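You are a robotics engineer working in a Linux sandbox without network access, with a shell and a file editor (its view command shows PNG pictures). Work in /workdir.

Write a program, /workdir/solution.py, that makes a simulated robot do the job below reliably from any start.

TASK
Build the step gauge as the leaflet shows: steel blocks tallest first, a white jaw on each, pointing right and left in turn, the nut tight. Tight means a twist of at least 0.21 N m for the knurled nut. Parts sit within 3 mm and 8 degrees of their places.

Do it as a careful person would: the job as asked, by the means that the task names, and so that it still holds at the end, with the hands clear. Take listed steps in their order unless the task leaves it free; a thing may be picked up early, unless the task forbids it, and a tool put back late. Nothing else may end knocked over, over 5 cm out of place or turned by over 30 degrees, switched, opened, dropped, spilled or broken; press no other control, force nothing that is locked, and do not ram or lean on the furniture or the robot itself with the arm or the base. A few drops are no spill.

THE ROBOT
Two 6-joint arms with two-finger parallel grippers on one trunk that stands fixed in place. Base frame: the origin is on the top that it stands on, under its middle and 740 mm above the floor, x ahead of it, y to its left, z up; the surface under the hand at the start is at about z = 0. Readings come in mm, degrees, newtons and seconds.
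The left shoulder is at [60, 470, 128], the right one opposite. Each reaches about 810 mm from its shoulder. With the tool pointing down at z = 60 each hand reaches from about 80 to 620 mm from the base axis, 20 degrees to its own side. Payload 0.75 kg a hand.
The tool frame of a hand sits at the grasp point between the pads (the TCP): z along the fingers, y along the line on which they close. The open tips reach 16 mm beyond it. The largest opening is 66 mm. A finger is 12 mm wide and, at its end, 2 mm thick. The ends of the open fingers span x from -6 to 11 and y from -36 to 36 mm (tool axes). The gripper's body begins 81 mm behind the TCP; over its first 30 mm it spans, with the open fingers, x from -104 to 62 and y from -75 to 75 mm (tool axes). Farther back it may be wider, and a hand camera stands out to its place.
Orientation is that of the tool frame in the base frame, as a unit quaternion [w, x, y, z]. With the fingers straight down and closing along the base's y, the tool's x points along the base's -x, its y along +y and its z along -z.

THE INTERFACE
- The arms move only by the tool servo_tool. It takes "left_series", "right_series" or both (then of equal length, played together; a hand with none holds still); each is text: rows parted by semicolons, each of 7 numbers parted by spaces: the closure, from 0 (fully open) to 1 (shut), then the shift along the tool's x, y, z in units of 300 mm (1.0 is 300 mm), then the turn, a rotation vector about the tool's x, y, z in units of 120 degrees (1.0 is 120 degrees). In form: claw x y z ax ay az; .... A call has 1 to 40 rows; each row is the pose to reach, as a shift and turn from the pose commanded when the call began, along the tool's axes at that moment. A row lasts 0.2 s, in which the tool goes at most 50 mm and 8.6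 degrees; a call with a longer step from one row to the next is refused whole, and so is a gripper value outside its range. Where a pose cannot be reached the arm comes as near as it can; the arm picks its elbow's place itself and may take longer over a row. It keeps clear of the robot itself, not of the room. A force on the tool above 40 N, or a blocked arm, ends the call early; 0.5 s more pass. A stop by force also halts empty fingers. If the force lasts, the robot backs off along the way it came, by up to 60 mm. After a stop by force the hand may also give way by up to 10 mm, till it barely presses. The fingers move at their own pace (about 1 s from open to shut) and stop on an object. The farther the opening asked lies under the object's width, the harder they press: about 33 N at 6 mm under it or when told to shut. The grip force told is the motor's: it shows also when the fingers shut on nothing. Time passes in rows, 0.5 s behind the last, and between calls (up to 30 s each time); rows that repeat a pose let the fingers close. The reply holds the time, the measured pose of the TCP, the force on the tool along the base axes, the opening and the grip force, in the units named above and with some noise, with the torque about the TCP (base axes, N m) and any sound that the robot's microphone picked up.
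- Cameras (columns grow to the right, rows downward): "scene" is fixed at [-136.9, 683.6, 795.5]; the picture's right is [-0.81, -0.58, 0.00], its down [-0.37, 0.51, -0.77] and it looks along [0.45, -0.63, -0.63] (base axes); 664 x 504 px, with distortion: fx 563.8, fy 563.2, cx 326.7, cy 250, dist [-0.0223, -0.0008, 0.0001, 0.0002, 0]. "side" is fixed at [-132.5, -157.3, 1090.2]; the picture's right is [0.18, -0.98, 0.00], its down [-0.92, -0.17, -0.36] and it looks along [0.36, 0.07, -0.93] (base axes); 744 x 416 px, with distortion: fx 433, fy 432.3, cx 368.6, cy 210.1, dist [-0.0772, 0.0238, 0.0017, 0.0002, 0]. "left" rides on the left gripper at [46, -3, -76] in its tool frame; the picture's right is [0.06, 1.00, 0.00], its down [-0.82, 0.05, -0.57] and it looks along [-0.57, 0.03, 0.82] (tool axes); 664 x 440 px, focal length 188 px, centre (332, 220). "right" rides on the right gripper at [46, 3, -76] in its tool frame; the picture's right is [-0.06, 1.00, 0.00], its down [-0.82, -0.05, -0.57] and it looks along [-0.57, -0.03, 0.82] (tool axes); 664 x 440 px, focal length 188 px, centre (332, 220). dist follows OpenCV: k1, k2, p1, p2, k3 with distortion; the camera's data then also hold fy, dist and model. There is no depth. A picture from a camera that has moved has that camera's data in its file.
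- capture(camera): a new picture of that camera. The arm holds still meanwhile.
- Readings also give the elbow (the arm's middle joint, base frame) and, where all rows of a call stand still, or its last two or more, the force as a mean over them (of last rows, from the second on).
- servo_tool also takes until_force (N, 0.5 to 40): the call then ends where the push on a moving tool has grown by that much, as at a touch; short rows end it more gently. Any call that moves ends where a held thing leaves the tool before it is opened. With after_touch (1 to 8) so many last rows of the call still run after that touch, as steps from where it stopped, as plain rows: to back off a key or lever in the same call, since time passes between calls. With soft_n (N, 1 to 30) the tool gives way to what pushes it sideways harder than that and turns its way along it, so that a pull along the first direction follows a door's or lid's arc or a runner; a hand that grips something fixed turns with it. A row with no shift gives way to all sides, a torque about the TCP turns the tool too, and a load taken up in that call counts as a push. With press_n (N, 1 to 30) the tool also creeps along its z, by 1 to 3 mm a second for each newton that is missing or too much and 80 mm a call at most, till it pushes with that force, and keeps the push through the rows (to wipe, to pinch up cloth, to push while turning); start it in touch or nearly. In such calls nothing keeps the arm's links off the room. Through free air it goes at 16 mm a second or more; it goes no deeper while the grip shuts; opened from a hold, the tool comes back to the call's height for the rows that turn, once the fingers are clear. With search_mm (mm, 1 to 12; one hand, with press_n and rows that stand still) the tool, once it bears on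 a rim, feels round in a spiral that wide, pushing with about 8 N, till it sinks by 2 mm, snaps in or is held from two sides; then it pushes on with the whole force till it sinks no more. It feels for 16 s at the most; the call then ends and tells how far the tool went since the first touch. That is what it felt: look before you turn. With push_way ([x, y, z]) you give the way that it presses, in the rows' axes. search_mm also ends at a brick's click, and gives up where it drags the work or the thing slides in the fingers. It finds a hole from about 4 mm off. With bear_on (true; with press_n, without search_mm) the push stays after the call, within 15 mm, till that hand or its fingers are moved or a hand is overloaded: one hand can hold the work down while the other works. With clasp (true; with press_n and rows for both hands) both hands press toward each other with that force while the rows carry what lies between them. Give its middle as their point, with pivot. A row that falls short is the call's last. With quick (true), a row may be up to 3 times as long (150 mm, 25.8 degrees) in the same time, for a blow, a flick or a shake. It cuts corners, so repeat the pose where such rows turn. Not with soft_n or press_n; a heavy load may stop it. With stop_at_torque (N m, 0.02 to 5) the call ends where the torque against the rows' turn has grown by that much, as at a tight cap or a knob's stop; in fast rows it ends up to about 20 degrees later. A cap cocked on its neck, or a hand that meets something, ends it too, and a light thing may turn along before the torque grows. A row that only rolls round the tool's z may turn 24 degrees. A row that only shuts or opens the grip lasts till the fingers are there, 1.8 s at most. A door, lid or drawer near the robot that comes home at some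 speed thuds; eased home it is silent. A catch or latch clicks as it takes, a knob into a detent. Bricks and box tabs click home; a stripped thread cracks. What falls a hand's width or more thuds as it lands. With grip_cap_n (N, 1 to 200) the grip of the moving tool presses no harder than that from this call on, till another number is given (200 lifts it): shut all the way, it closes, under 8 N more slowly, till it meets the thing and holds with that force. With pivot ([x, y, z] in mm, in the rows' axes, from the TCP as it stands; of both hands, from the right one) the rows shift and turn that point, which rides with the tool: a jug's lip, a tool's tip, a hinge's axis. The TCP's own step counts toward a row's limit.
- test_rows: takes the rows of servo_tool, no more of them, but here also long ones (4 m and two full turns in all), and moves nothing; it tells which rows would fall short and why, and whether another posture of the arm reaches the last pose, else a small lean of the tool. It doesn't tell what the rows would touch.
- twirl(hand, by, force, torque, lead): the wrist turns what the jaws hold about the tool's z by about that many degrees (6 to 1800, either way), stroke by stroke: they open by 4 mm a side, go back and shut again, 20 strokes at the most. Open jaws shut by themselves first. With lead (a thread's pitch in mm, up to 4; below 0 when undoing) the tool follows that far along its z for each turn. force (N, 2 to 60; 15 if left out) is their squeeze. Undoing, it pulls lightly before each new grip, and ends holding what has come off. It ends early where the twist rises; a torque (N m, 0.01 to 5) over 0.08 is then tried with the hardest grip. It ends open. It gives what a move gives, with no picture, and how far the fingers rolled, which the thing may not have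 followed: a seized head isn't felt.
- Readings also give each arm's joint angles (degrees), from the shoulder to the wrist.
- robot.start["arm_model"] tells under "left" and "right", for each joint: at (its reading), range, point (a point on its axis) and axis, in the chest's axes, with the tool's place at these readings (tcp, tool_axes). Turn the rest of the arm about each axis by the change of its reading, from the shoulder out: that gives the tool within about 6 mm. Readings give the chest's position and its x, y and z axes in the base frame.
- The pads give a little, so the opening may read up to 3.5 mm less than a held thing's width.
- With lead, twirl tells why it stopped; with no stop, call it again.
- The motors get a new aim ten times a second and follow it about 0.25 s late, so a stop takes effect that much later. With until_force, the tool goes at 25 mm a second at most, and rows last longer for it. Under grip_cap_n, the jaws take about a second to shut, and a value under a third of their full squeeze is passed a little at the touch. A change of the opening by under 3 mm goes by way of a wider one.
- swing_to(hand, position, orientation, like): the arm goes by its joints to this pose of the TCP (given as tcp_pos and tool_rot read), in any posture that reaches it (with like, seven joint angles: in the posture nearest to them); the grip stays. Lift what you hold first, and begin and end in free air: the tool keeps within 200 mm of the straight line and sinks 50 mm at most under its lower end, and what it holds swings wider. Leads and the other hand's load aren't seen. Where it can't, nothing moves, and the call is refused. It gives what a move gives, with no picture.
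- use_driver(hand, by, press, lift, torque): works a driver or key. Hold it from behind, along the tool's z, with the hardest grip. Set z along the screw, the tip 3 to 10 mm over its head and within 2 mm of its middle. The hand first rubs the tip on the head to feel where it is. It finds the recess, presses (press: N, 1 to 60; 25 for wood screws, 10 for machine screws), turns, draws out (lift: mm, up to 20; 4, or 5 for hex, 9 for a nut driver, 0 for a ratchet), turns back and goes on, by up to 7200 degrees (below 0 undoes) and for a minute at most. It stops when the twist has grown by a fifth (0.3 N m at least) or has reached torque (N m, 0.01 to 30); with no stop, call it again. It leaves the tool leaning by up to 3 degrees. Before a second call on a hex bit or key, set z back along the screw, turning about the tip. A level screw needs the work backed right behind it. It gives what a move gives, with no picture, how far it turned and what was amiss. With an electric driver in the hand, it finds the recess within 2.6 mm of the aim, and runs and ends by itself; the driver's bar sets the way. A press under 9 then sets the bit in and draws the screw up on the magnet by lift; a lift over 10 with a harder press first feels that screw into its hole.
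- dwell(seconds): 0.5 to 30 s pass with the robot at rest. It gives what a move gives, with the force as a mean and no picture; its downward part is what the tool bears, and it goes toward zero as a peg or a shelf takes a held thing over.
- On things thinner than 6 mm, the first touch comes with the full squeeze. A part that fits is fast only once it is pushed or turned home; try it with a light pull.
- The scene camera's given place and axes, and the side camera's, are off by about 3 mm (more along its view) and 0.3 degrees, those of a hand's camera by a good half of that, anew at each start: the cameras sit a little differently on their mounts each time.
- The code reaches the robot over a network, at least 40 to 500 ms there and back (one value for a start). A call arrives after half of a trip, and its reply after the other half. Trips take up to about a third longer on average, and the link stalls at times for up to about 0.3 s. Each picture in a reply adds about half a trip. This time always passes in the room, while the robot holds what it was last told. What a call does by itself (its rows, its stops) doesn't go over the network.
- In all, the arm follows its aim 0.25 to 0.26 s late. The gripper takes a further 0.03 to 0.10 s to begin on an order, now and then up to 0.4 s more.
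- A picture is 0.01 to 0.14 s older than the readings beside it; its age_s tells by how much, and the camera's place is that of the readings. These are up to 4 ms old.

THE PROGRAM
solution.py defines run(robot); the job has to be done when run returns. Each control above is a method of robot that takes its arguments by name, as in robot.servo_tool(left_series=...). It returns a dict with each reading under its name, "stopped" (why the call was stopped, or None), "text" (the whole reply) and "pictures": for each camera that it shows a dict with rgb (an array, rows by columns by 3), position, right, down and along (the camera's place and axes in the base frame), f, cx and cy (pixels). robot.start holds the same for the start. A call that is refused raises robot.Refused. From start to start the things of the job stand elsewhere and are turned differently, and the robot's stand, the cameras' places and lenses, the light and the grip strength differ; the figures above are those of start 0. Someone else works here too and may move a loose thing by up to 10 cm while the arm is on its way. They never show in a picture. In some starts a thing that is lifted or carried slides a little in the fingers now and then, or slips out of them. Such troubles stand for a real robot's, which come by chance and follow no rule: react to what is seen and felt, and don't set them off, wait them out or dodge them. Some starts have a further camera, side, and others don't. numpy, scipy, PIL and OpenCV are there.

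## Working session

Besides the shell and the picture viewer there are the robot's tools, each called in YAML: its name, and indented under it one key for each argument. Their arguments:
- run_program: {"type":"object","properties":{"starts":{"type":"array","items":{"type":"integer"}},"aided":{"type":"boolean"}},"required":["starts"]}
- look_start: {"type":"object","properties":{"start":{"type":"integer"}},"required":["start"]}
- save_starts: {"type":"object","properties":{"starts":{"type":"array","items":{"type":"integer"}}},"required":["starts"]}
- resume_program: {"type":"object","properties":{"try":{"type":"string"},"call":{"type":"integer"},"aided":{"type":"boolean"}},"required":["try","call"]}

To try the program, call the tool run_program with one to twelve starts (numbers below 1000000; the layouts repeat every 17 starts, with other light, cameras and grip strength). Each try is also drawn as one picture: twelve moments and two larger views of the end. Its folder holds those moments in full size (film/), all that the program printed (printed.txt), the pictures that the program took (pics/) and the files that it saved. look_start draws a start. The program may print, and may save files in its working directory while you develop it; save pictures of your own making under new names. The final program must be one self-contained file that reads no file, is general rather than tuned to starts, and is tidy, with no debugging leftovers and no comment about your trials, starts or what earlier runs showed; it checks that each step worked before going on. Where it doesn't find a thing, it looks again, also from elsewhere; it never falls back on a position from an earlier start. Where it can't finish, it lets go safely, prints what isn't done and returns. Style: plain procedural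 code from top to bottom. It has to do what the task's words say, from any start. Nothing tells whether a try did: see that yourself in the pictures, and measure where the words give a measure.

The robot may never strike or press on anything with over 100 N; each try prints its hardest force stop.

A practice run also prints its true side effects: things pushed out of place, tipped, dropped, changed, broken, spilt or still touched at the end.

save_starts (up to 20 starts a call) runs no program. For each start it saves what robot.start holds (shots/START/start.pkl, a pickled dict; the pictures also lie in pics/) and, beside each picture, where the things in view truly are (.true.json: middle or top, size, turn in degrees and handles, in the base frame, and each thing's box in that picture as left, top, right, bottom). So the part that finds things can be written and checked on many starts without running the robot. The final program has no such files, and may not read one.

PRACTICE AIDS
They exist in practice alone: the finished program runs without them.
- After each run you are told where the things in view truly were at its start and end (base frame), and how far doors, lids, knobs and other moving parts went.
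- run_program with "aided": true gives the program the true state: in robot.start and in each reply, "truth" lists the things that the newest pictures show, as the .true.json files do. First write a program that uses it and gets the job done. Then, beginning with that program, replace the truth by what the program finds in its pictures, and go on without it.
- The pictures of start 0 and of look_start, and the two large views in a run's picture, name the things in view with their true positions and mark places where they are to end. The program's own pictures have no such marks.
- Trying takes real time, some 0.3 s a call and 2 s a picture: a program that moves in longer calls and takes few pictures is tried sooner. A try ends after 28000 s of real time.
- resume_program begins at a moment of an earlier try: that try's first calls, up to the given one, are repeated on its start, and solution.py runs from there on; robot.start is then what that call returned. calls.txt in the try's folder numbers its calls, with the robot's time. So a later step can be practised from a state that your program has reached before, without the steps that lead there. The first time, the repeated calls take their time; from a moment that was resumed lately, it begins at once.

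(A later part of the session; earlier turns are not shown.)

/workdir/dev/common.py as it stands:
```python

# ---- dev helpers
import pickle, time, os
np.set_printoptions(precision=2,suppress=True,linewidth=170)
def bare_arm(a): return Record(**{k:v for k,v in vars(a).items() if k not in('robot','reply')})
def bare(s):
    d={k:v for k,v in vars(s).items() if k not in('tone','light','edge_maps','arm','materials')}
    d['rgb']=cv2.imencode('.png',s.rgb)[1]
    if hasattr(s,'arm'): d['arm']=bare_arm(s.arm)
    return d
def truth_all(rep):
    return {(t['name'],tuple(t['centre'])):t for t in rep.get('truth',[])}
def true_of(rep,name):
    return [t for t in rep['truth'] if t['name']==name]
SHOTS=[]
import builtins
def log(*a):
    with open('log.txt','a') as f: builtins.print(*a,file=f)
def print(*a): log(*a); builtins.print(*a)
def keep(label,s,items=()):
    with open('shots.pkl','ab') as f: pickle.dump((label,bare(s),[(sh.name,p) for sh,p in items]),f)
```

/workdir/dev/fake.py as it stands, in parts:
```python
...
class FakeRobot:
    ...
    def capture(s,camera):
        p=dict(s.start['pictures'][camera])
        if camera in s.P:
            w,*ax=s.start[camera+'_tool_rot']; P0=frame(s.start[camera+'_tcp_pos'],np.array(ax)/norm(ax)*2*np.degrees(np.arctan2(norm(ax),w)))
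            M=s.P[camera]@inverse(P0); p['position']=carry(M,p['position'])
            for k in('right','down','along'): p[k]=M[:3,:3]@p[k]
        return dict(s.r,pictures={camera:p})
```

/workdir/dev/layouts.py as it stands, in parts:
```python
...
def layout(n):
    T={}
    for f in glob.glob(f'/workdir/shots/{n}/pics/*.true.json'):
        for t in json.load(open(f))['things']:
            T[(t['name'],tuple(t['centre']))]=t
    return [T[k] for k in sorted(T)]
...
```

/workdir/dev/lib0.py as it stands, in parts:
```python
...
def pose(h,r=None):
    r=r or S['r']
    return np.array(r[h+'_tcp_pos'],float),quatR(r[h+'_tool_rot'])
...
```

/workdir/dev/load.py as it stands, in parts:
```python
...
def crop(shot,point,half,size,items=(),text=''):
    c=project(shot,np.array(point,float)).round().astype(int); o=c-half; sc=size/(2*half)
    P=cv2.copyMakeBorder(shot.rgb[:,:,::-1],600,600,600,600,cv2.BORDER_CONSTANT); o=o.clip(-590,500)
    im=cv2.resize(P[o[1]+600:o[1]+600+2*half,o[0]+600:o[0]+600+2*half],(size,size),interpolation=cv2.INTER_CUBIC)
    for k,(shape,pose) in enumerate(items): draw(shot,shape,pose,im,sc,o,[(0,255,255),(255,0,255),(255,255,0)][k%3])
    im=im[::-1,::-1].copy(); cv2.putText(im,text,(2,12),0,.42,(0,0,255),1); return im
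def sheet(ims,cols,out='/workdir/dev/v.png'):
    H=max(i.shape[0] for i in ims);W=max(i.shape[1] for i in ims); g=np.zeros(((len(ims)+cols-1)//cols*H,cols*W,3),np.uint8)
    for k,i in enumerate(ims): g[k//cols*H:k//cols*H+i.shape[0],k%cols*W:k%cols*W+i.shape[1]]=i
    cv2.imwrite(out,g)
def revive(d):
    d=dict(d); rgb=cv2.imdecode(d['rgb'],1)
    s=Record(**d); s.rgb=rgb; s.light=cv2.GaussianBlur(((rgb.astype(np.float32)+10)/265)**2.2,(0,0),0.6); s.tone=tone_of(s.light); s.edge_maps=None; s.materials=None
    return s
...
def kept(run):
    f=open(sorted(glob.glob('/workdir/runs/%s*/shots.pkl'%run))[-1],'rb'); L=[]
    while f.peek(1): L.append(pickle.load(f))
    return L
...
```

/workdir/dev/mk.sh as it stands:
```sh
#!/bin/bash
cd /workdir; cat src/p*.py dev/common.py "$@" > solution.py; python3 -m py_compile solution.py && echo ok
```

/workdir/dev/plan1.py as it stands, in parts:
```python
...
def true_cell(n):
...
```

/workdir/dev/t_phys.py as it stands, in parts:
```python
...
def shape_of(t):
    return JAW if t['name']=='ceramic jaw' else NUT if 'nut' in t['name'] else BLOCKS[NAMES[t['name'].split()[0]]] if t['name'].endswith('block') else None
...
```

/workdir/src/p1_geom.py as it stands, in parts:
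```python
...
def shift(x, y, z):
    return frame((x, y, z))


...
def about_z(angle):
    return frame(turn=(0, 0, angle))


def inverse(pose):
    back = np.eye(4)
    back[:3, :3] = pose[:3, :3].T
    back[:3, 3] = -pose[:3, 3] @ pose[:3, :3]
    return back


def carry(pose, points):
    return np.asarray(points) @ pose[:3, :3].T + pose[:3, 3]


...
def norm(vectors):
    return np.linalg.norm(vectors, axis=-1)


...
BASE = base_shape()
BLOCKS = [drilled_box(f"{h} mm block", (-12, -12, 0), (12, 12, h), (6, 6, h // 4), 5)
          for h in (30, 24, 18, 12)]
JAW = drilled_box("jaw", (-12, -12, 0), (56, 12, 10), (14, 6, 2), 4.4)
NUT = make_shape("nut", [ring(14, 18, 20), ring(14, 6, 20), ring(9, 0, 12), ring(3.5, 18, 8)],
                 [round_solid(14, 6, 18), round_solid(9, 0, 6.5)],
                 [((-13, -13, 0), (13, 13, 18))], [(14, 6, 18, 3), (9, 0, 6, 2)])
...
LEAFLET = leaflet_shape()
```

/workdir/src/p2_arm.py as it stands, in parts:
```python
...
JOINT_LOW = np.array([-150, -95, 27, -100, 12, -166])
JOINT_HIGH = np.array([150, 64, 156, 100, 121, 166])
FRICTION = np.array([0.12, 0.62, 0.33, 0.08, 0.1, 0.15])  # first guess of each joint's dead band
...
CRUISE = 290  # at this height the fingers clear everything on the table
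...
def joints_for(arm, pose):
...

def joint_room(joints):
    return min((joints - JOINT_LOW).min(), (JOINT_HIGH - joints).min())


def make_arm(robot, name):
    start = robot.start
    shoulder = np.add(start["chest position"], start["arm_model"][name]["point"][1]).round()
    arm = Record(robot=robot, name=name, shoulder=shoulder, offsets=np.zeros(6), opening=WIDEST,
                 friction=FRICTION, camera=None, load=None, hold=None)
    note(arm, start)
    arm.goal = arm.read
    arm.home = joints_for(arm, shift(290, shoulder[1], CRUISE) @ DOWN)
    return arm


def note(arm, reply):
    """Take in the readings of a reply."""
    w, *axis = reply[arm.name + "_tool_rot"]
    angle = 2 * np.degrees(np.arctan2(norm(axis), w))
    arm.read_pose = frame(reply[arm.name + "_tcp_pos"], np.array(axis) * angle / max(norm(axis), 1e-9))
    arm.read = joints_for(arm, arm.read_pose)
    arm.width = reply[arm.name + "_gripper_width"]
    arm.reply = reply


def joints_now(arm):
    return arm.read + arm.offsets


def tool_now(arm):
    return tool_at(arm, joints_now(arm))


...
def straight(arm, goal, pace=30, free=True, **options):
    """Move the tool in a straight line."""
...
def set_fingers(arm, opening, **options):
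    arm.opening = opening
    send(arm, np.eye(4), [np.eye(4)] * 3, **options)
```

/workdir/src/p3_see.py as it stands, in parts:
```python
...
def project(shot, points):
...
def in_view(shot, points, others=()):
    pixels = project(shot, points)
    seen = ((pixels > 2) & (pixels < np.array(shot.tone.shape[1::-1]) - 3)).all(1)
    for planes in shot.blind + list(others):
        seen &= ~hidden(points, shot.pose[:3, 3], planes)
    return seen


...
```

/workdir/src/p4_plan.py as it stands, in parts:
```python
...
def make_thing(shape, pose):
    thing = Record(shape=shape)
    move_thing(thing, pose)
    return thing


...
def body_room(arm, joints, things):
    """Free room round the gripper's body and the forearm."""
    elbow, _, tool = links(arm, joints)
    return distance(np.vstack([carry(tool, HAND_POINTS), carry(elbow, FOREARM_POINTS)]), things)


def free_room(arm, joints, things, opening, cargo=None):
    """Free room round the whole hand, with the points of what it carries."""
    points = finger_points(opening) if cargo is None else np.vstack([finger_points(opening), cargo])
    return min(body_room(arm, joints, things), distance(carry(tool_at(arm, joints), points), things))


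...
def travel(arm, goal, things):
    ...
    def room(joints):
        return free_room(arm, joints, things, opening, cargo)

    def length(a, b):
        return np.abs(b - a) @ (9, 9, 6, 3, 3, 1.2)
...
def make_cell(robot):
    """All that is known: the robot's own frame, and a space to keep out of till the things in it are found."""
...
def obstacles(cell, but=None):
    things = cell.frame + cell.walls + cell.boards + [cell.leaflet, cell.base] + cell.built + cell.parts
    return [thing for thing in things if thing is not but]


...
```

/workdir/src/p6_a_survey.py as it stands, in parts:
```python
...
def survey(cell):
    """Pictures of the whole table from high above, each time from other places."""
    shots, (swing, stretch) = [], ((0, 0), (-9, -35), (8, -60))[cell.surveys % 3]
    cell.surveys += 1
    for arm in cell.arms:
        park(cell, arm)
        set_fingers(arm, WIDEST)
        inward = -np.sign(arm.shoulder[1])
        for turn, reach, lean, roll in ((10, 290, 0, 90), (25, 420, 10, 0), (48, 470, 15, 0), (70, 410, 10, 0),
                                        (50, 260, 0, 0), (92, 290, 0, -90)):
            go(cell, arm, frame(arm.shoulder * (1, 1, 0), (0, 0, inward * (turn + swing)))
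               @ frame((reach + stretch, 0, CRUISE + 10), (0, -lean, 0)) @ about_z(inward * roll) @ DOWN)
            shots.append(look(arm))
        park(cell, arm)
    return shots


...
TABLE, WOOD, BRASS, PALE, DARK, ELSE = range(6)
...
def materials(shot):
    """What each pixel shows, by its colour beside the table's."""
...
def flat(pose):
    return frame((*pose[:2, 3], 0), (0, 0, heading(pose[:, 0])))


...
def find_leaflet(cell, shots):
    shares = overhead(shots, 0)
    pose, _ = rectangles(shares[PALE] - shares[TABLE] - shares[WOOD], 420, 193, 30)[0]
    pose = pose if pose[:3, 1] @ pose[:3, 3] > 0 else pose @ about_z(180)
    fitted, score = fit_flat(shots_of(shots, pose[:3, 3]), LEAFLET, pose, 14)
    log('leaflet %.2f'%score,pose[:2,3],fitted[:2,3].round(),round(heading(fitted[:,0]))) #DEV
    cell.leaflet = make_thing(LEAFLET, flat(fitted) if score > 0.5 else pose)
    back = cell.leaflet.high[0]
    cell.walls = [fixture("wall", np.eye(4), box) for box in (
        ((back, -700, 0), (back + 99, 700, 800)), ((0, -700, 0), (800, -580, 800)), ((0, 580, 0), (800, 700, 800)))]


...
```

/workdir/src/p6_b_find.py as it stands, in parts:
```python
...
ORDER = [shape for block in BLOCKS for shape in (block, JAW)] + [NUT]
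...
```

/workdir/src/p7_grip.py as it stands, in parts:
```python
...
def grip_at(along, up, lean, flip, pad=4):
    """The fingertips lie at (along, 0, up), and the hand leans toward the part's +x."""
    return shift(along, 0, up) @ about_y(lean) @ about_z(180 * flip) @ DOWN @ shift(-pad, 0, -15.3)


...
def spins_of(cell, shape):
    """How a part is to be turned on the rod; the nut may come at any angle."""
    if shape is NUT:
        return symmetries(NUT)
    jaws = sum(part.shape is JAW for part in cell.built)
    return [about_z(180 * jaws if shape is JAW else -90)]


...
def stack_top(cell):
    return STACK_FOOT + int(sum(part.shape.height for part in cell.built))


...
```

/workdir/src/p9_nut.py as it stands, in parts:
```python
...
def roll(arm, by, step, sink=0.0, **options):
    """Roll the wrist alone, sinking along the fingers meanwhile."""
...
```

```bash
cd /workdir && python3 - <<'E'
exec(open('/workdir/dev/load.py').read())
ims=[]
for run in ('034_start59','032_start62'):
    L=kept(run); c=[]
    for k,(label,d,items) in enumerate(L):
        s=revive(d); p=np.array([-40,-577,300.]); loc=carry(inverse(s.pose),p); px=project(s,p)
        if loc[2]>0 and 20<px[0]<640 and 20<px[1]<420 and in_view(s,p[None])[0]: c.append((norm(px-(332,220)),k,px))
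    print(run,[(k,L[k][0],L[k][1]['arm'].name) for _,k,_ in sorted(c)[:6]])
    for _,k,px in sorted(c)[:2]:
        im=revive(L[k][1]).rgb[:,:,::-1].copy(); cv2.circle(im,tuple(px.astype(int)),6,(0,0,255),2); ims.append(im[::-1,::-1])
sheet(ims,2)
E
cat runs/034_start59/pics/000_scene.json | cut -c1-300
```

```text
034_start59 [(29, 'close 291 348', 'left'), (32, 'close 333 258', 'left')]
032_start62 [(120, 'stack', 'left'), (56, 'close 483 252', 'left'), (68, 'close 483 249', 'left'), (38, 'close 483 249', 'left'), (59, 'close 459 351', 'left'), (32, 'close 459 351', 'left')]
{"position": [-247.7, -436.4, 744.6], "right": [0.7465, -0.6653, 0.0], "down": [-0.473, -0.5307, -0.7033], "along": [0.4679, 0.5251, -0.7109], "f": 595.3, "cx": 326.7, "cy": 250.0, "fy": 594.7, "dist": [-0.0223, -0.0008, 0.0001, 0.0002, 0], "model": "radial", "age_s": 0.024}
```

View /workdir/dev/v.png

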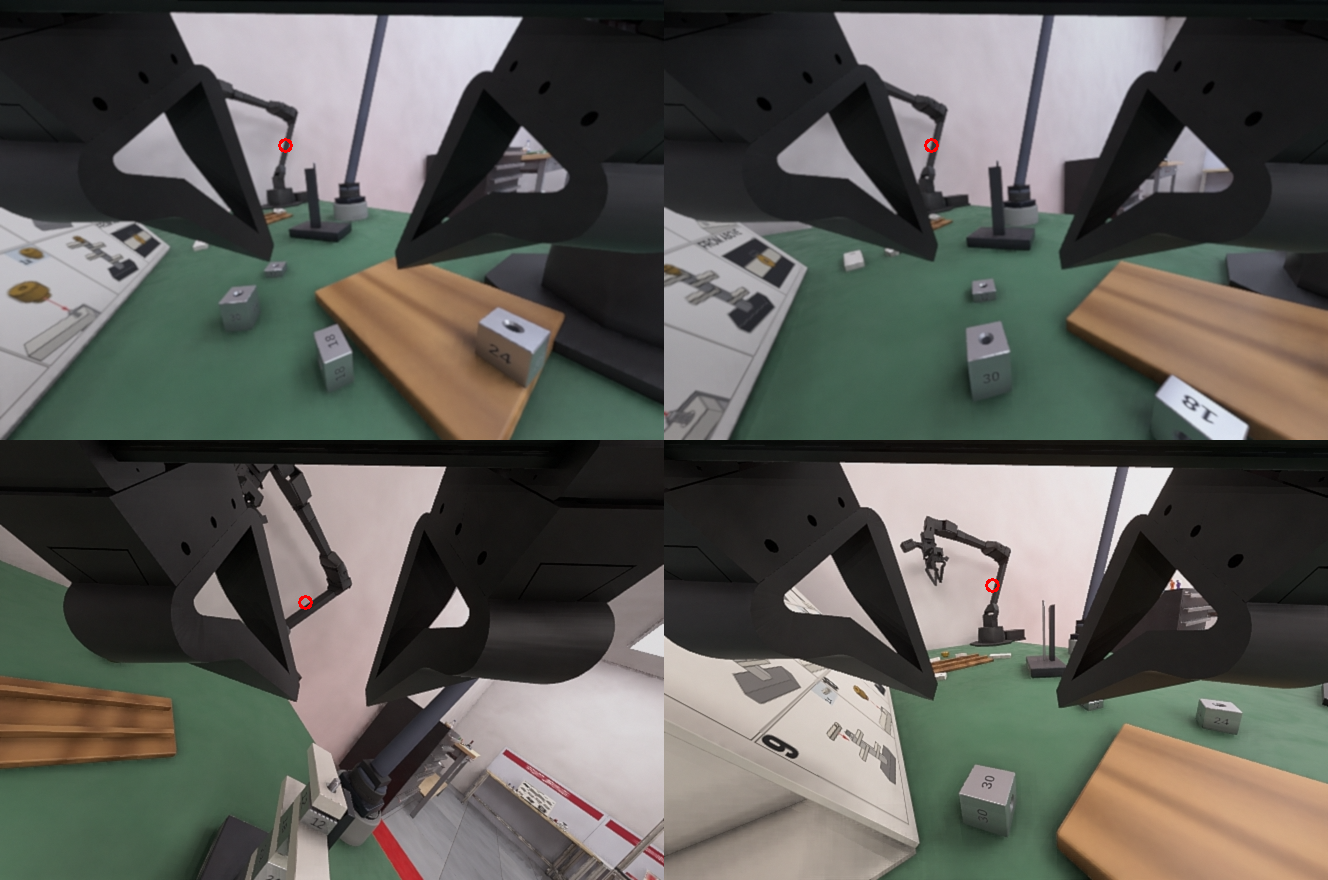

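```bash
cd /workdir && export OMP_NUM_THREADS=1 && python3 - <<'E'
exec(open('/workdir/dev/load.py').read())
for run in ('032_start59','032_start62','032_start66','032_start69','032_start70','032_start54','032_start56','032_start58','027_start51','027_start55','027_start53'):
    L=[revive(d) for l,d,i in kept(run) if l=='survey']
    out=[]
    for x in (250,450):
        ys=np.arange(-500,-700,-1.); pts=np.array([(x,y,0) for y in ys]); v=np.zeros(len(ys)); n=np.zeros(len(ys))
        for s in L[6:9]:
            ok=in_view(s,pts)&(carry(inverse(s.pose),pts)[:,2]>0); c,r=project(s,pts[ok]).round().astype(int).T
            v[ok]+=materials(s)[r,c]==TABLE; n[ok]+=1
        f=v/np.maximum(n,1); good=np.flatnonzero((f>.5)); out.append(ys[good.max()] if len(good) else None)
    xs=np.arange(0,-200,-1.); pts=np.array([(x,-250,0) for x in xs]); v=np.zeros(len(xs)); n=np.zeros(len(xs))
    for s in L[6:]:
        ok=in_view(s,pts)&(carry(inverse(s.pose),pts)[:,2]>0); c,r=project(s,pts[ok]).round().astype(int).T
        v[ok]+=materials(s)[r,c]==TABLE; n[ok]+=1
    good=np.flatnonzero(v/np.maximum(n,1)>.5)
    print(run,out,'back',xs[good.max()], [s.read[:2].round() for s in L[6:12]][-2:])
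E
```

```text
032_start59 [np.float64(-561.0), np.float64(-548.0)] back -85.0 [array([ 50., -17.]), array([ 92., -12.])]
032_start62 [np.float64(-562.0), np.float64(-560.0)] back -54.0 [array([ 50., -18.]), array([ 92., -11.])]
032_start66 [np.float64(-594.0), np.float64(-608.0)] back -49.0 [array([ 50., -17.]), array([ 92., -12.])]
032_start69 [np.float64(-590.0), np.float64(-568.0)] back -52.0 [array([ 50., -17.]), array([ 92., -11.])]
032_start70 [np.float64(-557.0), np.float64(-613.0)] back -109.0 [array([ 50., -17.]), array([ 92., -12.])]
032_start54 [np.float64(-560.0), np.float64(-562.0)] back -46.0 [array([ 50., -17.]), array([ 92., -11.])]
032_start56 [np.float64(-547.0), np.float64(-529.0)] back -92.0 [array([ 50., -17.]), array([ 92., -12.])]
032_start58 [np.float64(-558.0), np.float64(-554.0)] back -76.0 [array([ 50., -18.]), array([ 92., -12.])]
027_start51 [np.float64(-571.0), np.float64(-585.0)] back -100.0 [array([ 50., -17.]), array([ 92., -12.])]
027_start55 [np.float64(-588.0), np.float64(-553.0)] back -85.0 [array([ 50., -17.]), array([ 92., -12.])]
027_start53 [np.float64(-558.0), np.float64(-613.0)] back -110.0 [array([ 50., -17.]), array([ 92., -12.])]
```

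```bash
cd /workdir && cat > dev/t_roll.py <<'E'
def tr(robot,cam='scene'):
    T=robot.capture(camera=cam)['truth']
    return ' '.join('%s %s y%.0f t%.1f'%(t['name'][-4:],np.array(t['centre']),t['yaw'],t.get('tilt',0)) for t in T if t['name'][-3:] in('ase','nut'))
def run(robot):
    P=builtins.print
    arm=make_arm(robot,'left'); arm.opening=0
    P(arm.reply['left_tcp_pos'],arm.read,arm.width,tr(robot))
    for k in range(8):
        roll(arm,38,15,sink=2.5*(k==0))
        P(arm.reply['left_tcp_pos'],arm.read.round(1),arm.reply['left_force'],arm.reply['left_moment'],tr(robot))
E
dev/mk.sh dev/t_roll.py; export OMP_NUM_THREADS=1; python3 - <<'E'
exec(open('/workdir/dev/load.py').read())
S={s.name:s for s in BLOCKS+[JAW,NUT,BASE]}
ims=[]
for run in ('032_start66','032_start59'):
    L=kept(run); k=[i for i,l in enumerate(L) if l[0]=='nut'][0]
    for j in (k-2,k-1,k) if run[-1]=='6' else (k+1,k+2,k+3):
        s=revive(L[j][1]); items=[(S[n],p) for n,p in L[j][2]]
        ims.append(crop(s,carry(items[1][1],(0,0,145)),75,440,items,'%s %d'%(run[-2:],j)))
sheet(ims,3)
E
```

```text
ok
```

View /workdir/dev/v.png

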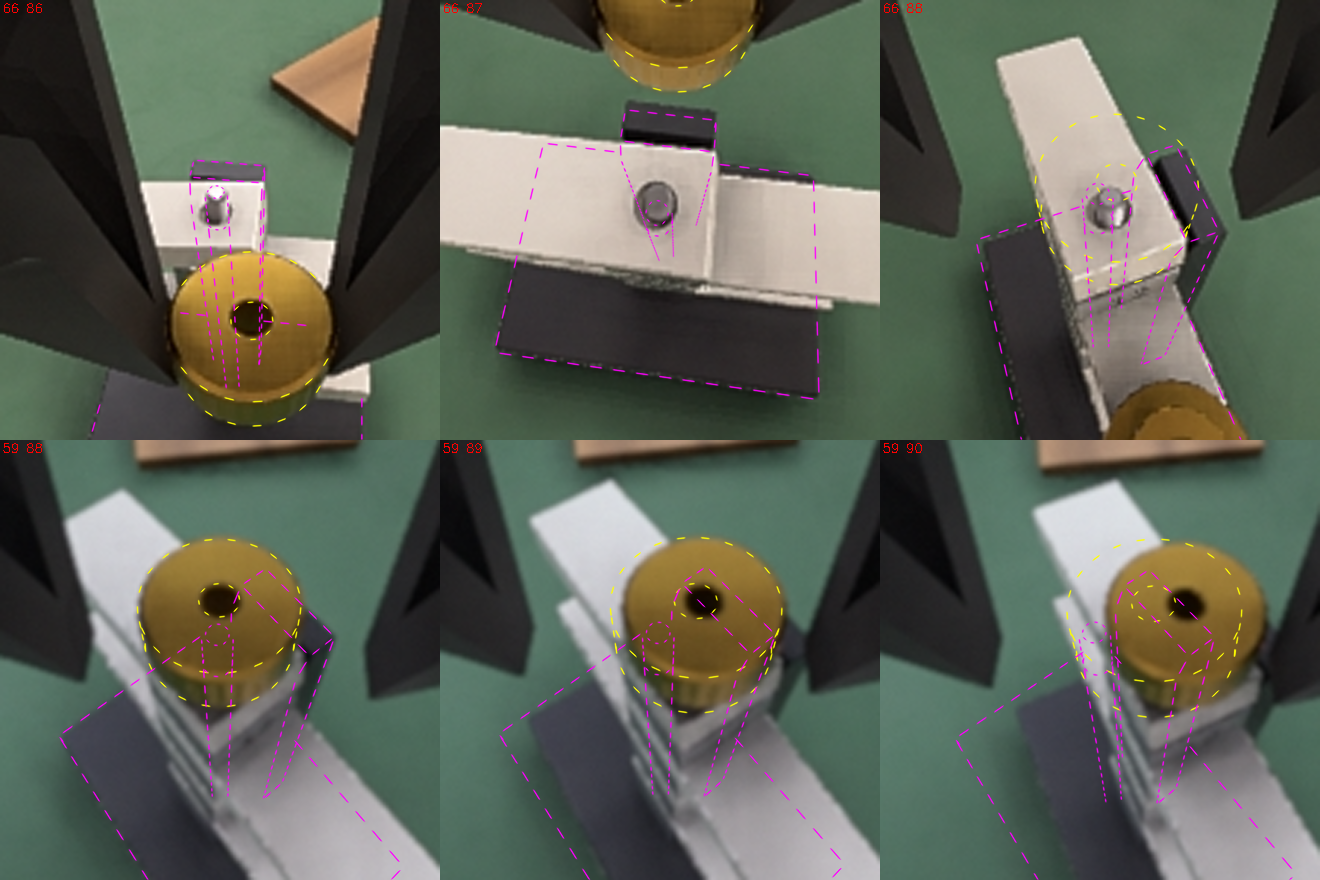

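resume_program:
  try: "runs/032_start59"
  call: 864
  aided: true

```text
start 59: the program ran to its end; ended at 2062 s after 17 calls; force stops 0; side effects: sg nut is still touched; picture: runs/036_start59/film.png
truly, at the start (base frame, mm): step gauge base middle [149.0, 83.0, 78.0], turned -60.0 degrees; thirty millimetre block middle [333.0, 261.0, 15.0], turned -121.0 degrees; ceramic jaw middle [140.0, -237.0, 15.0], turned 58.0 degrees; twenty-four millimetre block middle [205.0, 415.0, 24.0], turned 85.0 degrees; ceramic jaw middle [263.0, -250.0, 5.0], turned 55.0 degrees; eighteen millimetre block middle [289.0, 350.0, 12.0], turned 166.0 degrees; ceramic jaw middle [294.0, -41.0, 5.0], turned 12.0 degrees; twelve millimetre block middle [280.0, 190.0, 6.0], turned 55.0 degrees; ceramic jaw middle [375.0, -51.0, 5.0], turned 87.0 degrees; knurled nut middle [223.0, -287.0, 9.0], turned -139.0 degrees; step gauge leaflet middle [543.0, 130.0, 133.0], turned -94.0 degrees; jaw board middle [229.0, -172.0, 8.0], turned -62.0 degrees; block board middle [195.0, 352.0, 6.0], turned -90.0 degrees
truly, at the end (base frame, mm): step gauge base middle [158.0, 81.0, 78.0], turned -66.0 degrees; thirty millimetre block middle [158.0, 80.0, 37.0], turned 24.0 degrees; ceramic jaw middle [167.0, 61.0, 57.0], turned -65.0 degrees; twenty-four millimetre block middle [157.0, 81.0, 74.0], turned 23.0 degrees; ceramic jaw middle [148.0, 101.0, 140.0], turned 114.0 degrees; eighteen millimetre block middle [158.0, 80.0, 105.0], turned 24.0 degrees; ceramic jaw middle [167.0, 60.0, 119.0], turned -66.0 degrees; twelve millimetre block middle [157.0, 81.0, 130.0], turned -156.0 degrees; ceramic jaw middle [149.0, 100.0, 91.0], turned 114.0 degrees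; knurled nut middle [157.0, 81.0, 159.0], turned 105.0 degrees; jaw board middle [229.0, -172.0, 8.0], turned -62.0 degrees; block board middle [195.0, 352.0, 6.0], turned -90.0 degrees; step gauge leaflet middle [543.0, 130.0, 133.0], turned -94.0 degrees
[153.8, 77.2, 172.8] [ -77.97    9.38   88.61    2.86   82.44 -151.6 ] 26.3 base [149.  81.  78.] y-59 t0.0  nut [149.  81. 160.] y44 t0.0
[151.5, 78.3, 172.9] [ -78.3    9.2   88.8    3.    82.6 -114.2] [-2.2, 1.9, 7.1] [0.24, 0.03, 0.09] base [149.  81.  78.] y-59 t0.0  nut [149.  81. 160.] y6 t0.0
[150.1, 79.9, 172.9] [-78.4   9.   89.1   2.9  82.8 -76.3] [-2.5, 2.8, 6.8] [0.1, -0.05, 0.08] base [150.  81.  78.] y-59 t0.0  nut [150.  81. 160.] y-29 t0.0
[151.3, 81.5, 173.5] [-78.3   8.7  89.3   3.   82.8 -38.4] [-2.6, 5.2, 5.9] [0.12, 0.09, 0.12] base [150.  80.  79.] y-59 t1.0  nut [150.  80. 160.] y-66 t1.0
[159.7, 82.9, 172.8] [-77.2   8.8  89.4   3.4  82.6  -0.3] [0.6, 6.4, 2.7] [-0.01, 0.33, 0.05] base [157.  80.  78.] y-66 t0.0  nut [157.  79. 160.] y-104 t0.0
[163.0, 83.6, 172.8] [-76.9   8.9  89.4   3.6  82.6  38. ] [2.0, 8.1, -0.4] [-0.02, 0.07, 0.04] base [157.  80.  78.] y-66 t0.0  nut [157.  80. 160.] y-142 t0.0
[166.0, 81.8, 172.4] [-76.5   8.9  89.4   3.7  81.9  76. ] [3.8, 0.6, 1.5] [0.28, 0.14, 0.08] base [157.  80.  78.] y-67 t0.0  nut [157.  80. 159.] y-179 t0.0
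[166.3, 79.3, 172.4] [-76.6   9.   89.2   3.7  81.4 113.9] [4.3, -1.2, 1.1] [-0.1, 0.01, 0.06] base [157.  80.  78.] y-67 t0.0  nut [157.  80. 159.] y143 t0.0
[165.2, 77.2, 172.5] [-76.7   9.1  89.1   3.5  81.1 152. ] [5.7, -1.6, -0.5] [-0.37, 0.13, 0.03] base [158.  81.  78.] y-66 t0.0  nut [157.  81. 159.] y105 t0.0
```

```bash
cd /workdir && cat > dev/t_lib.py <<'E'
P=builtins.print
def tr(robot,cam='scene'):
    T=robot.capture(camera=cam)['truth']
    return ' '.join('%s %s y%.0f t%.1f'%(t['name'][-4:],np.array(t['centre']),t['yaw'],t.get('tilt',0)) for t in T if t['name'][-3:] in('ase','nut'))
def rebuilt(robot,run,k,count,load=True):
    import glob
    f=open(glob.glob('/workdir/runs/%s/shots.pkl'%run)[0],'rb'); L=[]
    while f.peek(1): L.append(pickle.load(f))
    label,d,items=L[k]; S={s.name:s for s in BLOCKS+[JAW,NUT,BASE]}
    arm=d['arm']; arm.robot=robot; arm.load=S[arm.load.name] if arm.load and load else None; note(arm,robot.dwell(seconds=.5)); arm.goal=arm.read
    base=make_thing(BASE,flat(items[1][1]))
    cell=make_cell(robot); other=[e['arm'] for _,e,_ in L[:k] if 'arm' in e and e['arm'].name!=arm.name][-1]
    other.robot=robot; other.load=None; note(other,arm.reply); other.goal=other.read
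    cell.arms=sorted([arm,other],key=lambda a:a.name); cell.base=base; cell.mapped=True
    cell.leaflet=make_thing(LEAFLET,shift(900,0,0))
    for shape in ORDER[:count]: cell.built.append(make_thing(shape,base.pose@shift(0,0,stack_top(cell))@spins_of(cell,shape)[0]))
    return cell,arm
E
cat > dev/t_settle.py <<'E'
def run(robot):
    cell,arm=rebuilt(robot,'032_start59',88,8)
    P(arm.friction, FRICTION, carry(inverse(cell.base.pose),tool_now(arm)[:3,3]))
    set_fingers(arm,50)
    start=tool_now(arm); rng=np.random.default_rng(0)
    for k in range(6):
        goal=shift(*rng.uniform(-3,3,3))@start; out=[]
        for j in range(5):
            straight(arm,goal,pace=12); out.append((inverse(goal)@tool_now(arm))[:3,3].round(1))
            if j==4: out.append((joints_now(arm)-joints_for(arm,goal)))
        P(*out)
    P(arm.friction)
E
dev/mk.sh dev/t_lib.py dev/t_settle.py
```

```text
ok
```

resume_program:
  try: "runs/032_start59"
  call: 864
  aided: true

```text
start 59: the program ran to its end; ended at 2094 s after 32 calls; force stops 0; side effects: none; picture: runs/037_start59/film.png
truly, at the start (base frame, mm): step gauge base middle [149.0, 83.0, 78.0], turned -60.0 degrees; thirty millimetre block middle [333.0, 261.0, 15.0], turned -121.0 degrees; ceramic jaw middle [140.0, -237.0, 15.0], turned 58.0 degrees; twenty-four millimetre block middle [205.0, 415.0, 24.0], turned 85.0 degrees; ceramic jaw middle [263.0, -250.0, 5.0], turned 55.0 degrees; eighteen millimetre block middle [289.0, 350.0, 12.0], turned 166.0 degrees; ceramic jaw middle [294.0, -41.0, 5.0], turned 12.0 degrees; twelve millimetre block middle [280.0, 190.0, 6.0], turned 55.0 degrees; ceramic jaw middle [375.0, -51.0, 5.0], turned 87.0 degrees; knurled nut middle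 [223.0, -287.0, 9.0], turned -139.0 degrees; step gauge leaflet middle [543.0, 130.0, 133.0], turned -94.0 degrees; jaw board middle [229.0, -172.0, 8.0], turned -62.0 degrees; block board middle [195.0, 352.0, 6.0], turned -90.0 degrees
truly, at the end (base frame, mm): step gauge base middle [149.0, 81.0, 78.0], turned -59.0 degrees; thirty millimetre block middle [150.0, 81.0, 37.0], turned 31.0 degrees; ceramic jaw middle [161.0, 63.0, 57.0], turned -59.0 degrees; twenty-four millimetre block middle [149.0, 81.0, 74.0], turned 30.0 degrees; ceramic jaw middle [138.0, 100.0, 140.0], turned 121.0 degrees; eighteen millimetre block middle [150.0, 81.0, 105.0], turned 31.0 degrees; ceramic jaw middle [161.0, 62.0, 119.0], turned -59.0 degrees; twelve millimetre block middle [150.0, 81.0, 130.0], turned -149.0 degrees; ceramic jaw middle [138.0, 100.0, 91.0], turned 121.0 degrees; knurled nut middle [149.0, 81.0, 160.0], turned 45.0 degrees; jaw board middle [229.0, -172.0, 8.0], turned -62.0 degrees; block board middle [195.0, 352.0, 6.0], turned -90.0 degrees; step gauge leaflet middle [543.0, 130.0, 133.0], turned -94.0 degrees
[0.03 0.64 0.3  0.06 0.09 0.1 ] [0.12 0.62 0.33 0.08 0.1  0.15] [  1.36  -1.95 173.87]
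[-0.3  0.6 -0.5] [ 0.4 -0.3 -0.7] [-0.4  0.4  1. ] [-0.1 -0.7 -0.6] [ 0.3 -1.1  0.6] [ 0.15  0.05  0.05 -0.05 -0.26  0.04]
[-0.9  0.4 -0.3] [-0.2  1.1  0.4] [ 0.3  0.8 -0.5] [-0.  -0.  -0.3] [ 0.4 -0.4 -0.3] [ 0.04 -0.07  0.03 -0.01 -0.2   0.05]
[-0.4 -1.1 -0.7] [-1.  -0.7  0.8] [1.2 0.1 0.8] [0.6 0.3 1.4] [-0.7  0.5  0.2] [-0.01  0.07 -0.07 -0.04  0.35  0.01]
[ 1.   0.6 -0.9] [-0.1  0.4  0.2] [-0.8 -0.9  0. ] [-0.8 -0.9 -0.3] [-0.4 -0.3 -0.4] [ 0.06 -0.08  0.03  0.01  0.02 -0.06]
[0.2 0.4 0.9] [ 1.1  0.2 -0.3] [ 0.5 -0.8 -0.2] [-0.   1.4 -1. ] [-0.7  0.5 -0.3] [ 0.01 -0.11  0.09 -0.05  0.11  0.11]
[-0.4 -1.2  0.7] [ 0.4  0.6 -0.6] [1.  0.5 0.8] [-0.   0.4  0.7] [-0.6  0.1  0.5] [ 0.    0.01  0.08  0.06  0.08 -0.01]
[0.04 0.68 0.2  0.03 0.02 0.04]
```

```bash
cd /workdir && python3 - <<'E'
def sub(p,a,b):
    s=open(p).read(); assert s.count(a)==1,(p,a,s.count(a)); open(p,'w').write(s.replace(a,b))
sub('src/p2_arm.py','''def joint_room(joints):
    return min((joints - JOINT_LOW).min(), (JOINT_HIGH - joints).min())
''','''def elbow_room(joints):
    """How much farther the upper arm may lean back and out to the side, where a wall can stand."""
    turn, shoulder = np.radians(joints[:2])
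    return 96 - abs(np.sin(turn)) * (20 * np.cos(shoulder) - 320 * np.sin(shoulder)) - 35 * abs(np.cos(turn))


def joint_room(joints):
    return min((joints - JOINT_LOW).min(), (JOINT_HIGH - joints).min(), elbow_room(joints))
''')
sub('src/p2_arm.py','shift(290, shoulder[1], CRUISE)','shift(340, shoulder[1], CRUISE)')
sub('src/p4_plan.py','''        return free_room(arm, joints, things, opening, cargo)

    def length''','''        return min(free_room(arm, joints, things, opening, cargo), 25 + elbow_room(joints))

    def length''')
sub('src/p6_a_survey.py','((0, 0), (-9, -35), (8, -60))','((0, 0), (-9, 25), (8, 10))')
sub('src/p6_a_survey.py','(50, 260, 0, 0), (92, 290, 0, -90)','(50, 295, 0, 0), (92, 290, 0, -90)')
sub('src/p6_a_survey.py','((0, -700, 0), (800, -580, 800)), ((0, 580, 0), (800, 700, 800))','((-200, -700, 0), (800, -565, 800)), ((-200, 565, 0), (800, 700, 800))')
sub('src/p2_arm.py','''    arm.reply = reply
''','''    arm.reply = reply
    extra=[l for l in reply['text'].split('\\n') if not l.startswith(('t:','left_','right_','chest')) and 'joints allow' not in l and l.strip()] #DEV
    if extra: log('TEXT',reply['t'],extra) #DEV
''')
E
cat dev/plan1.py; grep -c "left the fingers" runs/027*/log.txt runs/032*/log.txt; cat runs/027*/printed.txt runs/032*/printed.txt | grep Trying | sort | uniq -c
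```

```text
exec(open('/workdir/dev/load.py').read()); exec(open('/workdir/dev/fake.py').read()); exec(open('/workdir/dev/t_phys.py').read().split('def dev_setup')[0])
sys.path.insert(0,'/workdir'); from dev.layouts import layout
fl=lambda t:shift(*t['centre'][:2],0)@about_z(t['yaw'])
def true_cell(n):
    cell=make_cell(FakeRobot(n)); T=layout(n)
    cell.base=make_thing(BASE,fl([t for t in T if t['name']=='step gauge base'][0]))
    lf=[t for t in T if 'leaflet' in t['name']] or [dict(centre=[564,-121],yaw=-91) if n==0 else dict(centre=[481,-21],yaw=-78) if n==16 else dict(centre=[560,0],yaw=-90)]
    cell.leaflet=make_thing(LEAFLET,fl(lf[0]))
    cell.walls=[fixture("wall", np.eye(4), box) for box in (((cell.leaflet.high[0], -700, 0), (cell.leaflet.high[0] + 99, 700, 800)), ((0, -700, 0), (800, -580, 800)), ((0, 580, 0), (800, 700, 800)))]
    for t in T:
        if 'board' in t['name']: cell.boards.append(make_thing(JAW_BOARD if 'jaw' in t['name'] else BLOCK_BOARD,fl(t)))
        elif shape_of(t):
            s=shape_of(t); c=list(t['centre']); 
            if s is JAW and t['tilt']: c[2]=21
            cell.parts.append(make_thing(s,frame(c,(0,0,t['yaw']))@about_y(90 if t['tilt']==90 else 0)@frame(-s.middle)))
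    return cell
def tag(g): return '%d/%d'%(round(heading((-g[2,2],-g[0,2]))),int(g[0,0]>0))
if __name__=='__main__':
  for n in map(int,sys.argv[1:]):
    cell=true_cell(n); out=[]; t0=time.time()
    for shape in ORDER:
        o=shape.name[:2]
        try:
            for k in range(4):
                plan=plan_for(cell,[p for p in cell.parts if p.shape is shape]); pk=plan.pick
                o+=' %s%s'%(pk.arm.name[0],tag(pk.grip)); cell.parts=[p for p in cell.parts if p is not pk.part]
                if plan.rod: o+='d%d:%.0f'%(plan.rod.drop,plan.cost); break
                cell.parts.append(make_thing(shape,plan.spot))
        except Trouble as e: o+=' !!'+str(e)
        cell.built.append(make_thing(shape,cell.base.pose@shift(0,0,stack_top(cell))@spins_of(cell,shape)[0])); out.append(o)
    print(n,' | '.join(out),'%.0fs'%(time.time()-t0))
runs/032_start54/log.txt:0
runs/032_start56/log.txt:0
runs/032_start58/log.txt:0
runs/032_start59/log.txt:0
runs/032_start62/log.txt:0
runs/032_start66/log.txt:0
runs/032_start69/log.txt:1
runs/032_start70/log.txt:0
     10 Trying again: no spot to set the 24 mm block down.
      8 Trying again: no spot to set the jaw down.
      3 Trying again: the 24 mm block sticks at the top of the rod.
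      1 Trying again: the fingers did not get the jaw.
      1 Trying again: the jaw has left the fingers.
      1 Trying again: the jaw has shifted too far in the fingers.
      1 Trying again: the jaw is not where it was.
      1 Trying again: the jaw sticks at the top of the rod.
      9 Trying again: the nut cannot be gripped.
      3 Trying again: the nut is not on the rod.
     17 Trying again: the right arm was stopped on its way.grep: runs/027*/log.txt: No such file or directory
```

```bash
cd /workdir && export OMP_NUM_THREADS=1 && sed -i 's/((0, -700, 0), (800, -580, 800)), ((0, 580, 0), (800, 700, 800))/((-200, -700, 0), (800, -565, 800)), ((-200, 565, 0), (800, 700, 800))/' dev/plan1.py && (python3 dev/plan1.py 0 1 2 3 4 5 6 7 8 > /tmp/a.txt & python3 dev/plan1.py 9 10 11 12 13 14 15 16 > /tmp/b.txt; wait); cat /tmp/a.txt /tmp/b.txt; grep -B8 -A6 "left the fingers" runs/032_start69/log.txt | sed 's/  */ /g' | cut -c1-130
```

```text
0 30 r30/1d0:20 | ja r32/1d0:17 | 24 r30/1d0:19 | ja l32/1d0:16 | 18 r44/1d0:32 | ja r42/0d0:23 | 12 r18/1d0:12 | ja r32/1d0:22 | nu r0/1d0:12 14s
1 30 l30/1d0:20 | ja r32/1d0:14 | 24 l18/1d0:14 | ja l42/1d0:16 | 18 l18/1d0:9 | ja r32/1d0:14 | 12 l18/1d0:9 | ja r32/0 l32/1d0:14 | nu r0/1d0:34 16s
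2 30 l18/1 r30/1d0:16 | ja r32/1 l32/1d0:17 | 24 l30/1 r30/1d0:11 | ja r32/0d0:12 | 18 l18/1 r18/1d0:10 | ja r32/1 l32/1d0:16 | 12 r18/1d0:11 | ja r22/1d0:21 | nu r0/1d0:12 30s
3 30 l30/1d0:16 | ja r32/1d0:21 | 24 l30/1d0:13 | ja l0/1d0:50 | 18 l18/1d0:9 | ja r32/1d0:15 | 12 l18/1d0:8 | ja l0/1d0:36 | nu r0/1 l0/1d0:7 9s
4 30 r44/1d0:25 | ja l32/1d0:13 | 24 l18/1d0:18 | ja r32/1d0:18 | 18 l44/1 r18/1d0:9 | ja r32/0 l42/1d0:11 | 12 r30/1d0:9 | ja r0/0d0:35 | nu r0/1d0:15 16s
5 30 l53/1d0:35 | ja l32/1d0:15 | 24 l30/1d0:15 | ja r42/1d0:11 | 18 l18/1d0:10 | ja l0/0d0:45 | 12 l18/1d0:12 | ja r42/1d0:11 | nu r0/1 l0/1d0:7 14s
6 30 l30/1d0:49 | ja r42/1d0:9 | 24 l18/1d0:17 | ja r10/1d0:37 | 18 l18/1d0:14 | ja r42/1d0:10 | 12 l18/1d0:13 | ja r0/0d0:35 | nu r0/1d0:7 14s
7 30 l30/1d0:20 | ja l10/1d0:38 | 24 l30/1d0:25 | ja r32/1d0:12 | 18 l18/1d0:12 | ja r32/1 l42/1d0:11 | 12 l18/1d0:11 | ja r0/0 r32/1d0:13 | nu r0/1 l0/1d0:7 29s
8 30 l18/1d12:60 | ja r42/0d0:13 | 24 l30/0 l18/1d0:13 | ja l22/1d0:26 | 18 l53/1 l18/1d0:9 | ja r32/0d0:11 | 12 l18/1d0:9 | ja l22/1d0:30 | nu r0/1 l0/1d0:7 24s
9 30 l30/1d0:21 | ja l42/1d0:11 | 24 l30/1d0:19 | ja l32/1d0:15 | 18 l18/1d0:10 | ja l32/0d0:13 | 12 l18/1d0:9 | ja r32/0 l32/0d0:15 | nu r0/1 l0/1d0:10 20s
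10 30 l30/1 r30/1d0:16 | ja r32/1 l32/1d0:13 | 24 r44/1d0:42 | ja r32/1d0:14 | 18 l18/1 r30/1d0:11 | ja r0/0d0:40 | 12 r30/1d0:11 | ja r32/1d0:13 | nu r0/1d0:8 23s
11 30 l44/1 r30/1d0:16 | ja r32/0 l32/1d0:14 | 24 l18/1d0:19 | ja r32/1d0:13 | 18 l18/1d0:15 | ja r32/1 l32/1d0:14 | 12 l18/1d0:14 | ja r22/1d0:36 | nu r0/1d0:23 23s
12 30 l30/1d0:19 | ja l22/1d0:32 | 24 l30/1d0:17 | ja r32/1d0:13 | 18 l18/1d0:11 | ja l42/1d0:23 | 12 l18/1d0:10 | ja r22/1d0:22 | nu !!the nut cannot be gripped 12s
13 30 l18/1 r44/1d0:26 | ja l32/1d0:23 | 24 l18/1d0:22 | ja r42/1d0:13 | 18 l44/1 l18/1d0:18 | ja l32/1d0:25 | 12 l18/1d0:18 | ja r32/0d0:39 | nu r0/1 l0/1d0:11 20s
14 30 l30/1d0:18 | ja l32/1d0:15 | 24 l30/1d0:13 | ja r42/1d0:12 | 18 l18/1d0:10 | ja r32/1 l32/1d0:14 | 12 l30/1d0:13 | ja r32/1d0:12 | nu r0/1 l0/1d0:9 17s
15 30 r44/1d0:43 | ja r-6/0d30:151 | 24 l18/1 r30/1d0:11 | ja r32/1d0:13 | 18 l18/1 r30/1d0:9 | ja r-6/0d0:54 | 12 l18/1 r18/1d0:9 | ja r42/1d0:11 | nu r0/1d0:12 22s
16 30 l18/1d12:59 | ja r32/1d0:20 | 24 l30/1 l18/1d0:13 | ja l32/1d0:15 | 18 l18/1d0:11 | ja r32/1d0:18 | 12 l18/1d0:11 | ja r0/0 l32/1d0:12 | nu r-20/1 l0/1d0:7 25s
 slide [-1.1 -0.2 28.7] step 18.0 [-0.3, 3.1, -1.9]
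 slide [-1. -0.1 22.7] step 9.2 [-2.1, 4.6, -2.8]
 hold 0.74 [ 0. -0.1 -0. ] tip -0.0 w 23.6
 down 0.9 drop 0 [-0.5 0.8 22.9] 22
PLAN t680 jaw [374. -66. 5.] right lean 32 flip 1 cost 15 open 42 drop 0
 sight 0.87 [0.4 0.9 0.1] [ 0.1 -0.1 0.2]
 at grip [ 0.1 0.9 -0.5] [1.8, 2.5, 0.4] None
Trying again: the right arm was stopped on its way.
Trying again: the jaw has left the fingers.
PLAN t724 jaw [286. -78. 6.] right lean 22 flip 1 cost 22 open 42 drop 0
 sight 0.89 [ 0.9 -0.2 0.5] [0.3 0.9 0.4]
 at grip [-0.1 0.4 1.2] [-0.9, 0.1, -1.1] None
 hold 0.82 [-1. 0.1 0.3] tip 0.0 w 23.2
 base 0.81 [ 0.7 0.6 156.5] [0.21 0.02 0.94] from [-26. 50. 176.]
 hold 0.82 [ 0. -0. -0.1] tip 0.1 w 23.2
```

```bash
cd /workdir && export OMP_NUM_THREADS=1 && cat > /tmp/q.py <<'E'
exec(open('/workdir/dev/plan1.py').read().split("if __name__")[0])
for n in range(17):
    T=layout(n); ds=[(round(min(np.hypot(t['centre'][0]-60,abs(t['centre'][1])-470),999)),t['name'][:9],t['centre'][:2]) for t in T if shape_of(t)]
    print(n,sorted(ds)[:2])
cell=true_cell(12); nut=[p for p in cell.parts if p.shape is NUT][0]; arm=cell.arms[1]
for lean in (0,20,-20):
  for a in range(0,360,40):
    j=joints_for(arm,nut.pose@about_z(a)@grip_at(0,7,lean,1,1)); print(lean,a,j.round(),round(elbow_room(j)),round(body_room(arm,j,obstacles(cell,nut))),end=' | ' if a%80==0 else '\n')
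  print()
E
python3 /tmp/q.py
```

```text
0 [(184, 'ceramic j', [173.0, -325.0]), (198, 'knurled n', [246.0, -401.0])]
1 [(270, 'twenty-fo', [252.0, 280.0]), (337, 'ceramic j', [200.0, -163.0])]
2 [(180, 'twenty-fo', [141.0, 309.0]), (243, 'ceramic j', [131.0, -238.0])]
3 [(241, 'knurled n', [203.0, -276.0]), (274, 'twenty-fo', [315.0, 371.0])]
4 [(230, 'twenty-fo', [159.0, 262.0]), (289, 'ceramic j', [248.0, -251.0])]
5 [(212, 'twenty-fo', [203.0, 313.0]), (250, 'twelve mi', [195.0, 260.0])]
6 [(282, 'twenty-fo', [151.0, 203.0]), (309, 'twelve mi', [213.0, 202.0])]
7 [(154, 'twenty-fo', [183.0, 378.0]), (230, 'twelve mi', [65.0, 240.0])]
8 [(155, 'twenty-fo', [205.0, 415.0]), (245, 'knurled n', [223.0, -287.0])]
9 [(157, 'twenty-fo', [203.0, 406.0]), (253, 'twelve mi', [243.0, 295.0])]
10 [(234, 'knurled n', [284.0, -402.0]), (278, 'ceramic j', [291.0, -315.0])]
11 [(245, 'twenty-fo', [245.0, 310.0]), (319, 'knurled n', [341.0, -319.0])]
12 [(148, 'knurled n', [112.0, -331.0]), (172, 'twenty-fo', [161.0, 331.0])]
13 [(247, 'twenty-fo', [292.0, 385.0]), (286, 'ceramic j', [240.0, -248.0])]
14 [(275, 'knurled n', [261.0, -283.0]), (317, 'twenty-fo', [330.0, 303.0])]
15 [(202, 'knurled n', [251.0, -403.0]), (250, 'ceramic j', [227.0, -284.0])]
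16 [(153, 'twenty-fo', [74.0, 318.0]), (208, 'knurled n', [197.0, -314.0])]
0 0 [ 69. -25. 158.  -0.  48. 151.] -61 1 | 0 40 [ 69. -25. 158.  -0.  47. 111.] -60 15
0 80 [ 69. -25. 158.  -0.  47.  71.] -60 15 | 0 120 [ 69. -25. 157.  -0.  47.  31.] -59 2
0 160 [ 70. -25. 157.   0.  47.  -8.] -59 2 | 0 200 [ 70. -25. 157.   0.  47. -48.] -59 2
0 240 [ 70. -25. 158.   0.  47. -88.] -60 15 | 0 280 [  70.  -25.  158.    0.   47. -128.] -61 15
0 320 [  70.  -25.  158.    0.   48. -168.] -61 -4 | 
20 0 [ 79.  -8. 147.  -7.  61. 165.] 24 37 | 20 40 [ 91. -14. 152. -18.  57. 144.] 1 7
20 80 [ 98. -23. 160. -26.  50. 118.] -52 5 | 20 120 [ 93. -38. 168. -25.  41.  73.] -117 -21
20 160 [ 61. -44. 170.  10.  35. -23.] -129 -43 | 20 200 [ 41. -31. 165.  28.  45. -97.] -50 -5
20 240 [  43.  -19.  156.   23.   53. -130.] -12 5 | 20 280 [  53.  -11.  149.   13.   59. -153.] 11 17
20 320 [  66.   -8.  146.    3.   62. -174.] 25 37 | 
-20 0 [ 46. -39. 168.  24.  41. 111.] -85 -15 | -20 40 [ 40. -24. 160.  26.  50.  63.] -26 4
-20 80 [ 47. -14. 152.  18.  56.  37.] 2 6 | -20 120 [ 59.  -8. 147.   8.  61.  16.] 22 19
-20 160 [ 72.  -7. 145.  -2.  62.  -4.] 29 20 | -20 200 [ 85. -10. 149. -12.  59. -25.] 18 17
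-20 240 [ 96. -17. 156. -22.  54. -47.] -22 4 | -20 280 [ 99. -30. 164. -28.  46. -79.] -84 -3
-20 320 [  81.  -44.  170.  -13.   36. -148.] -144 -46 | 
```

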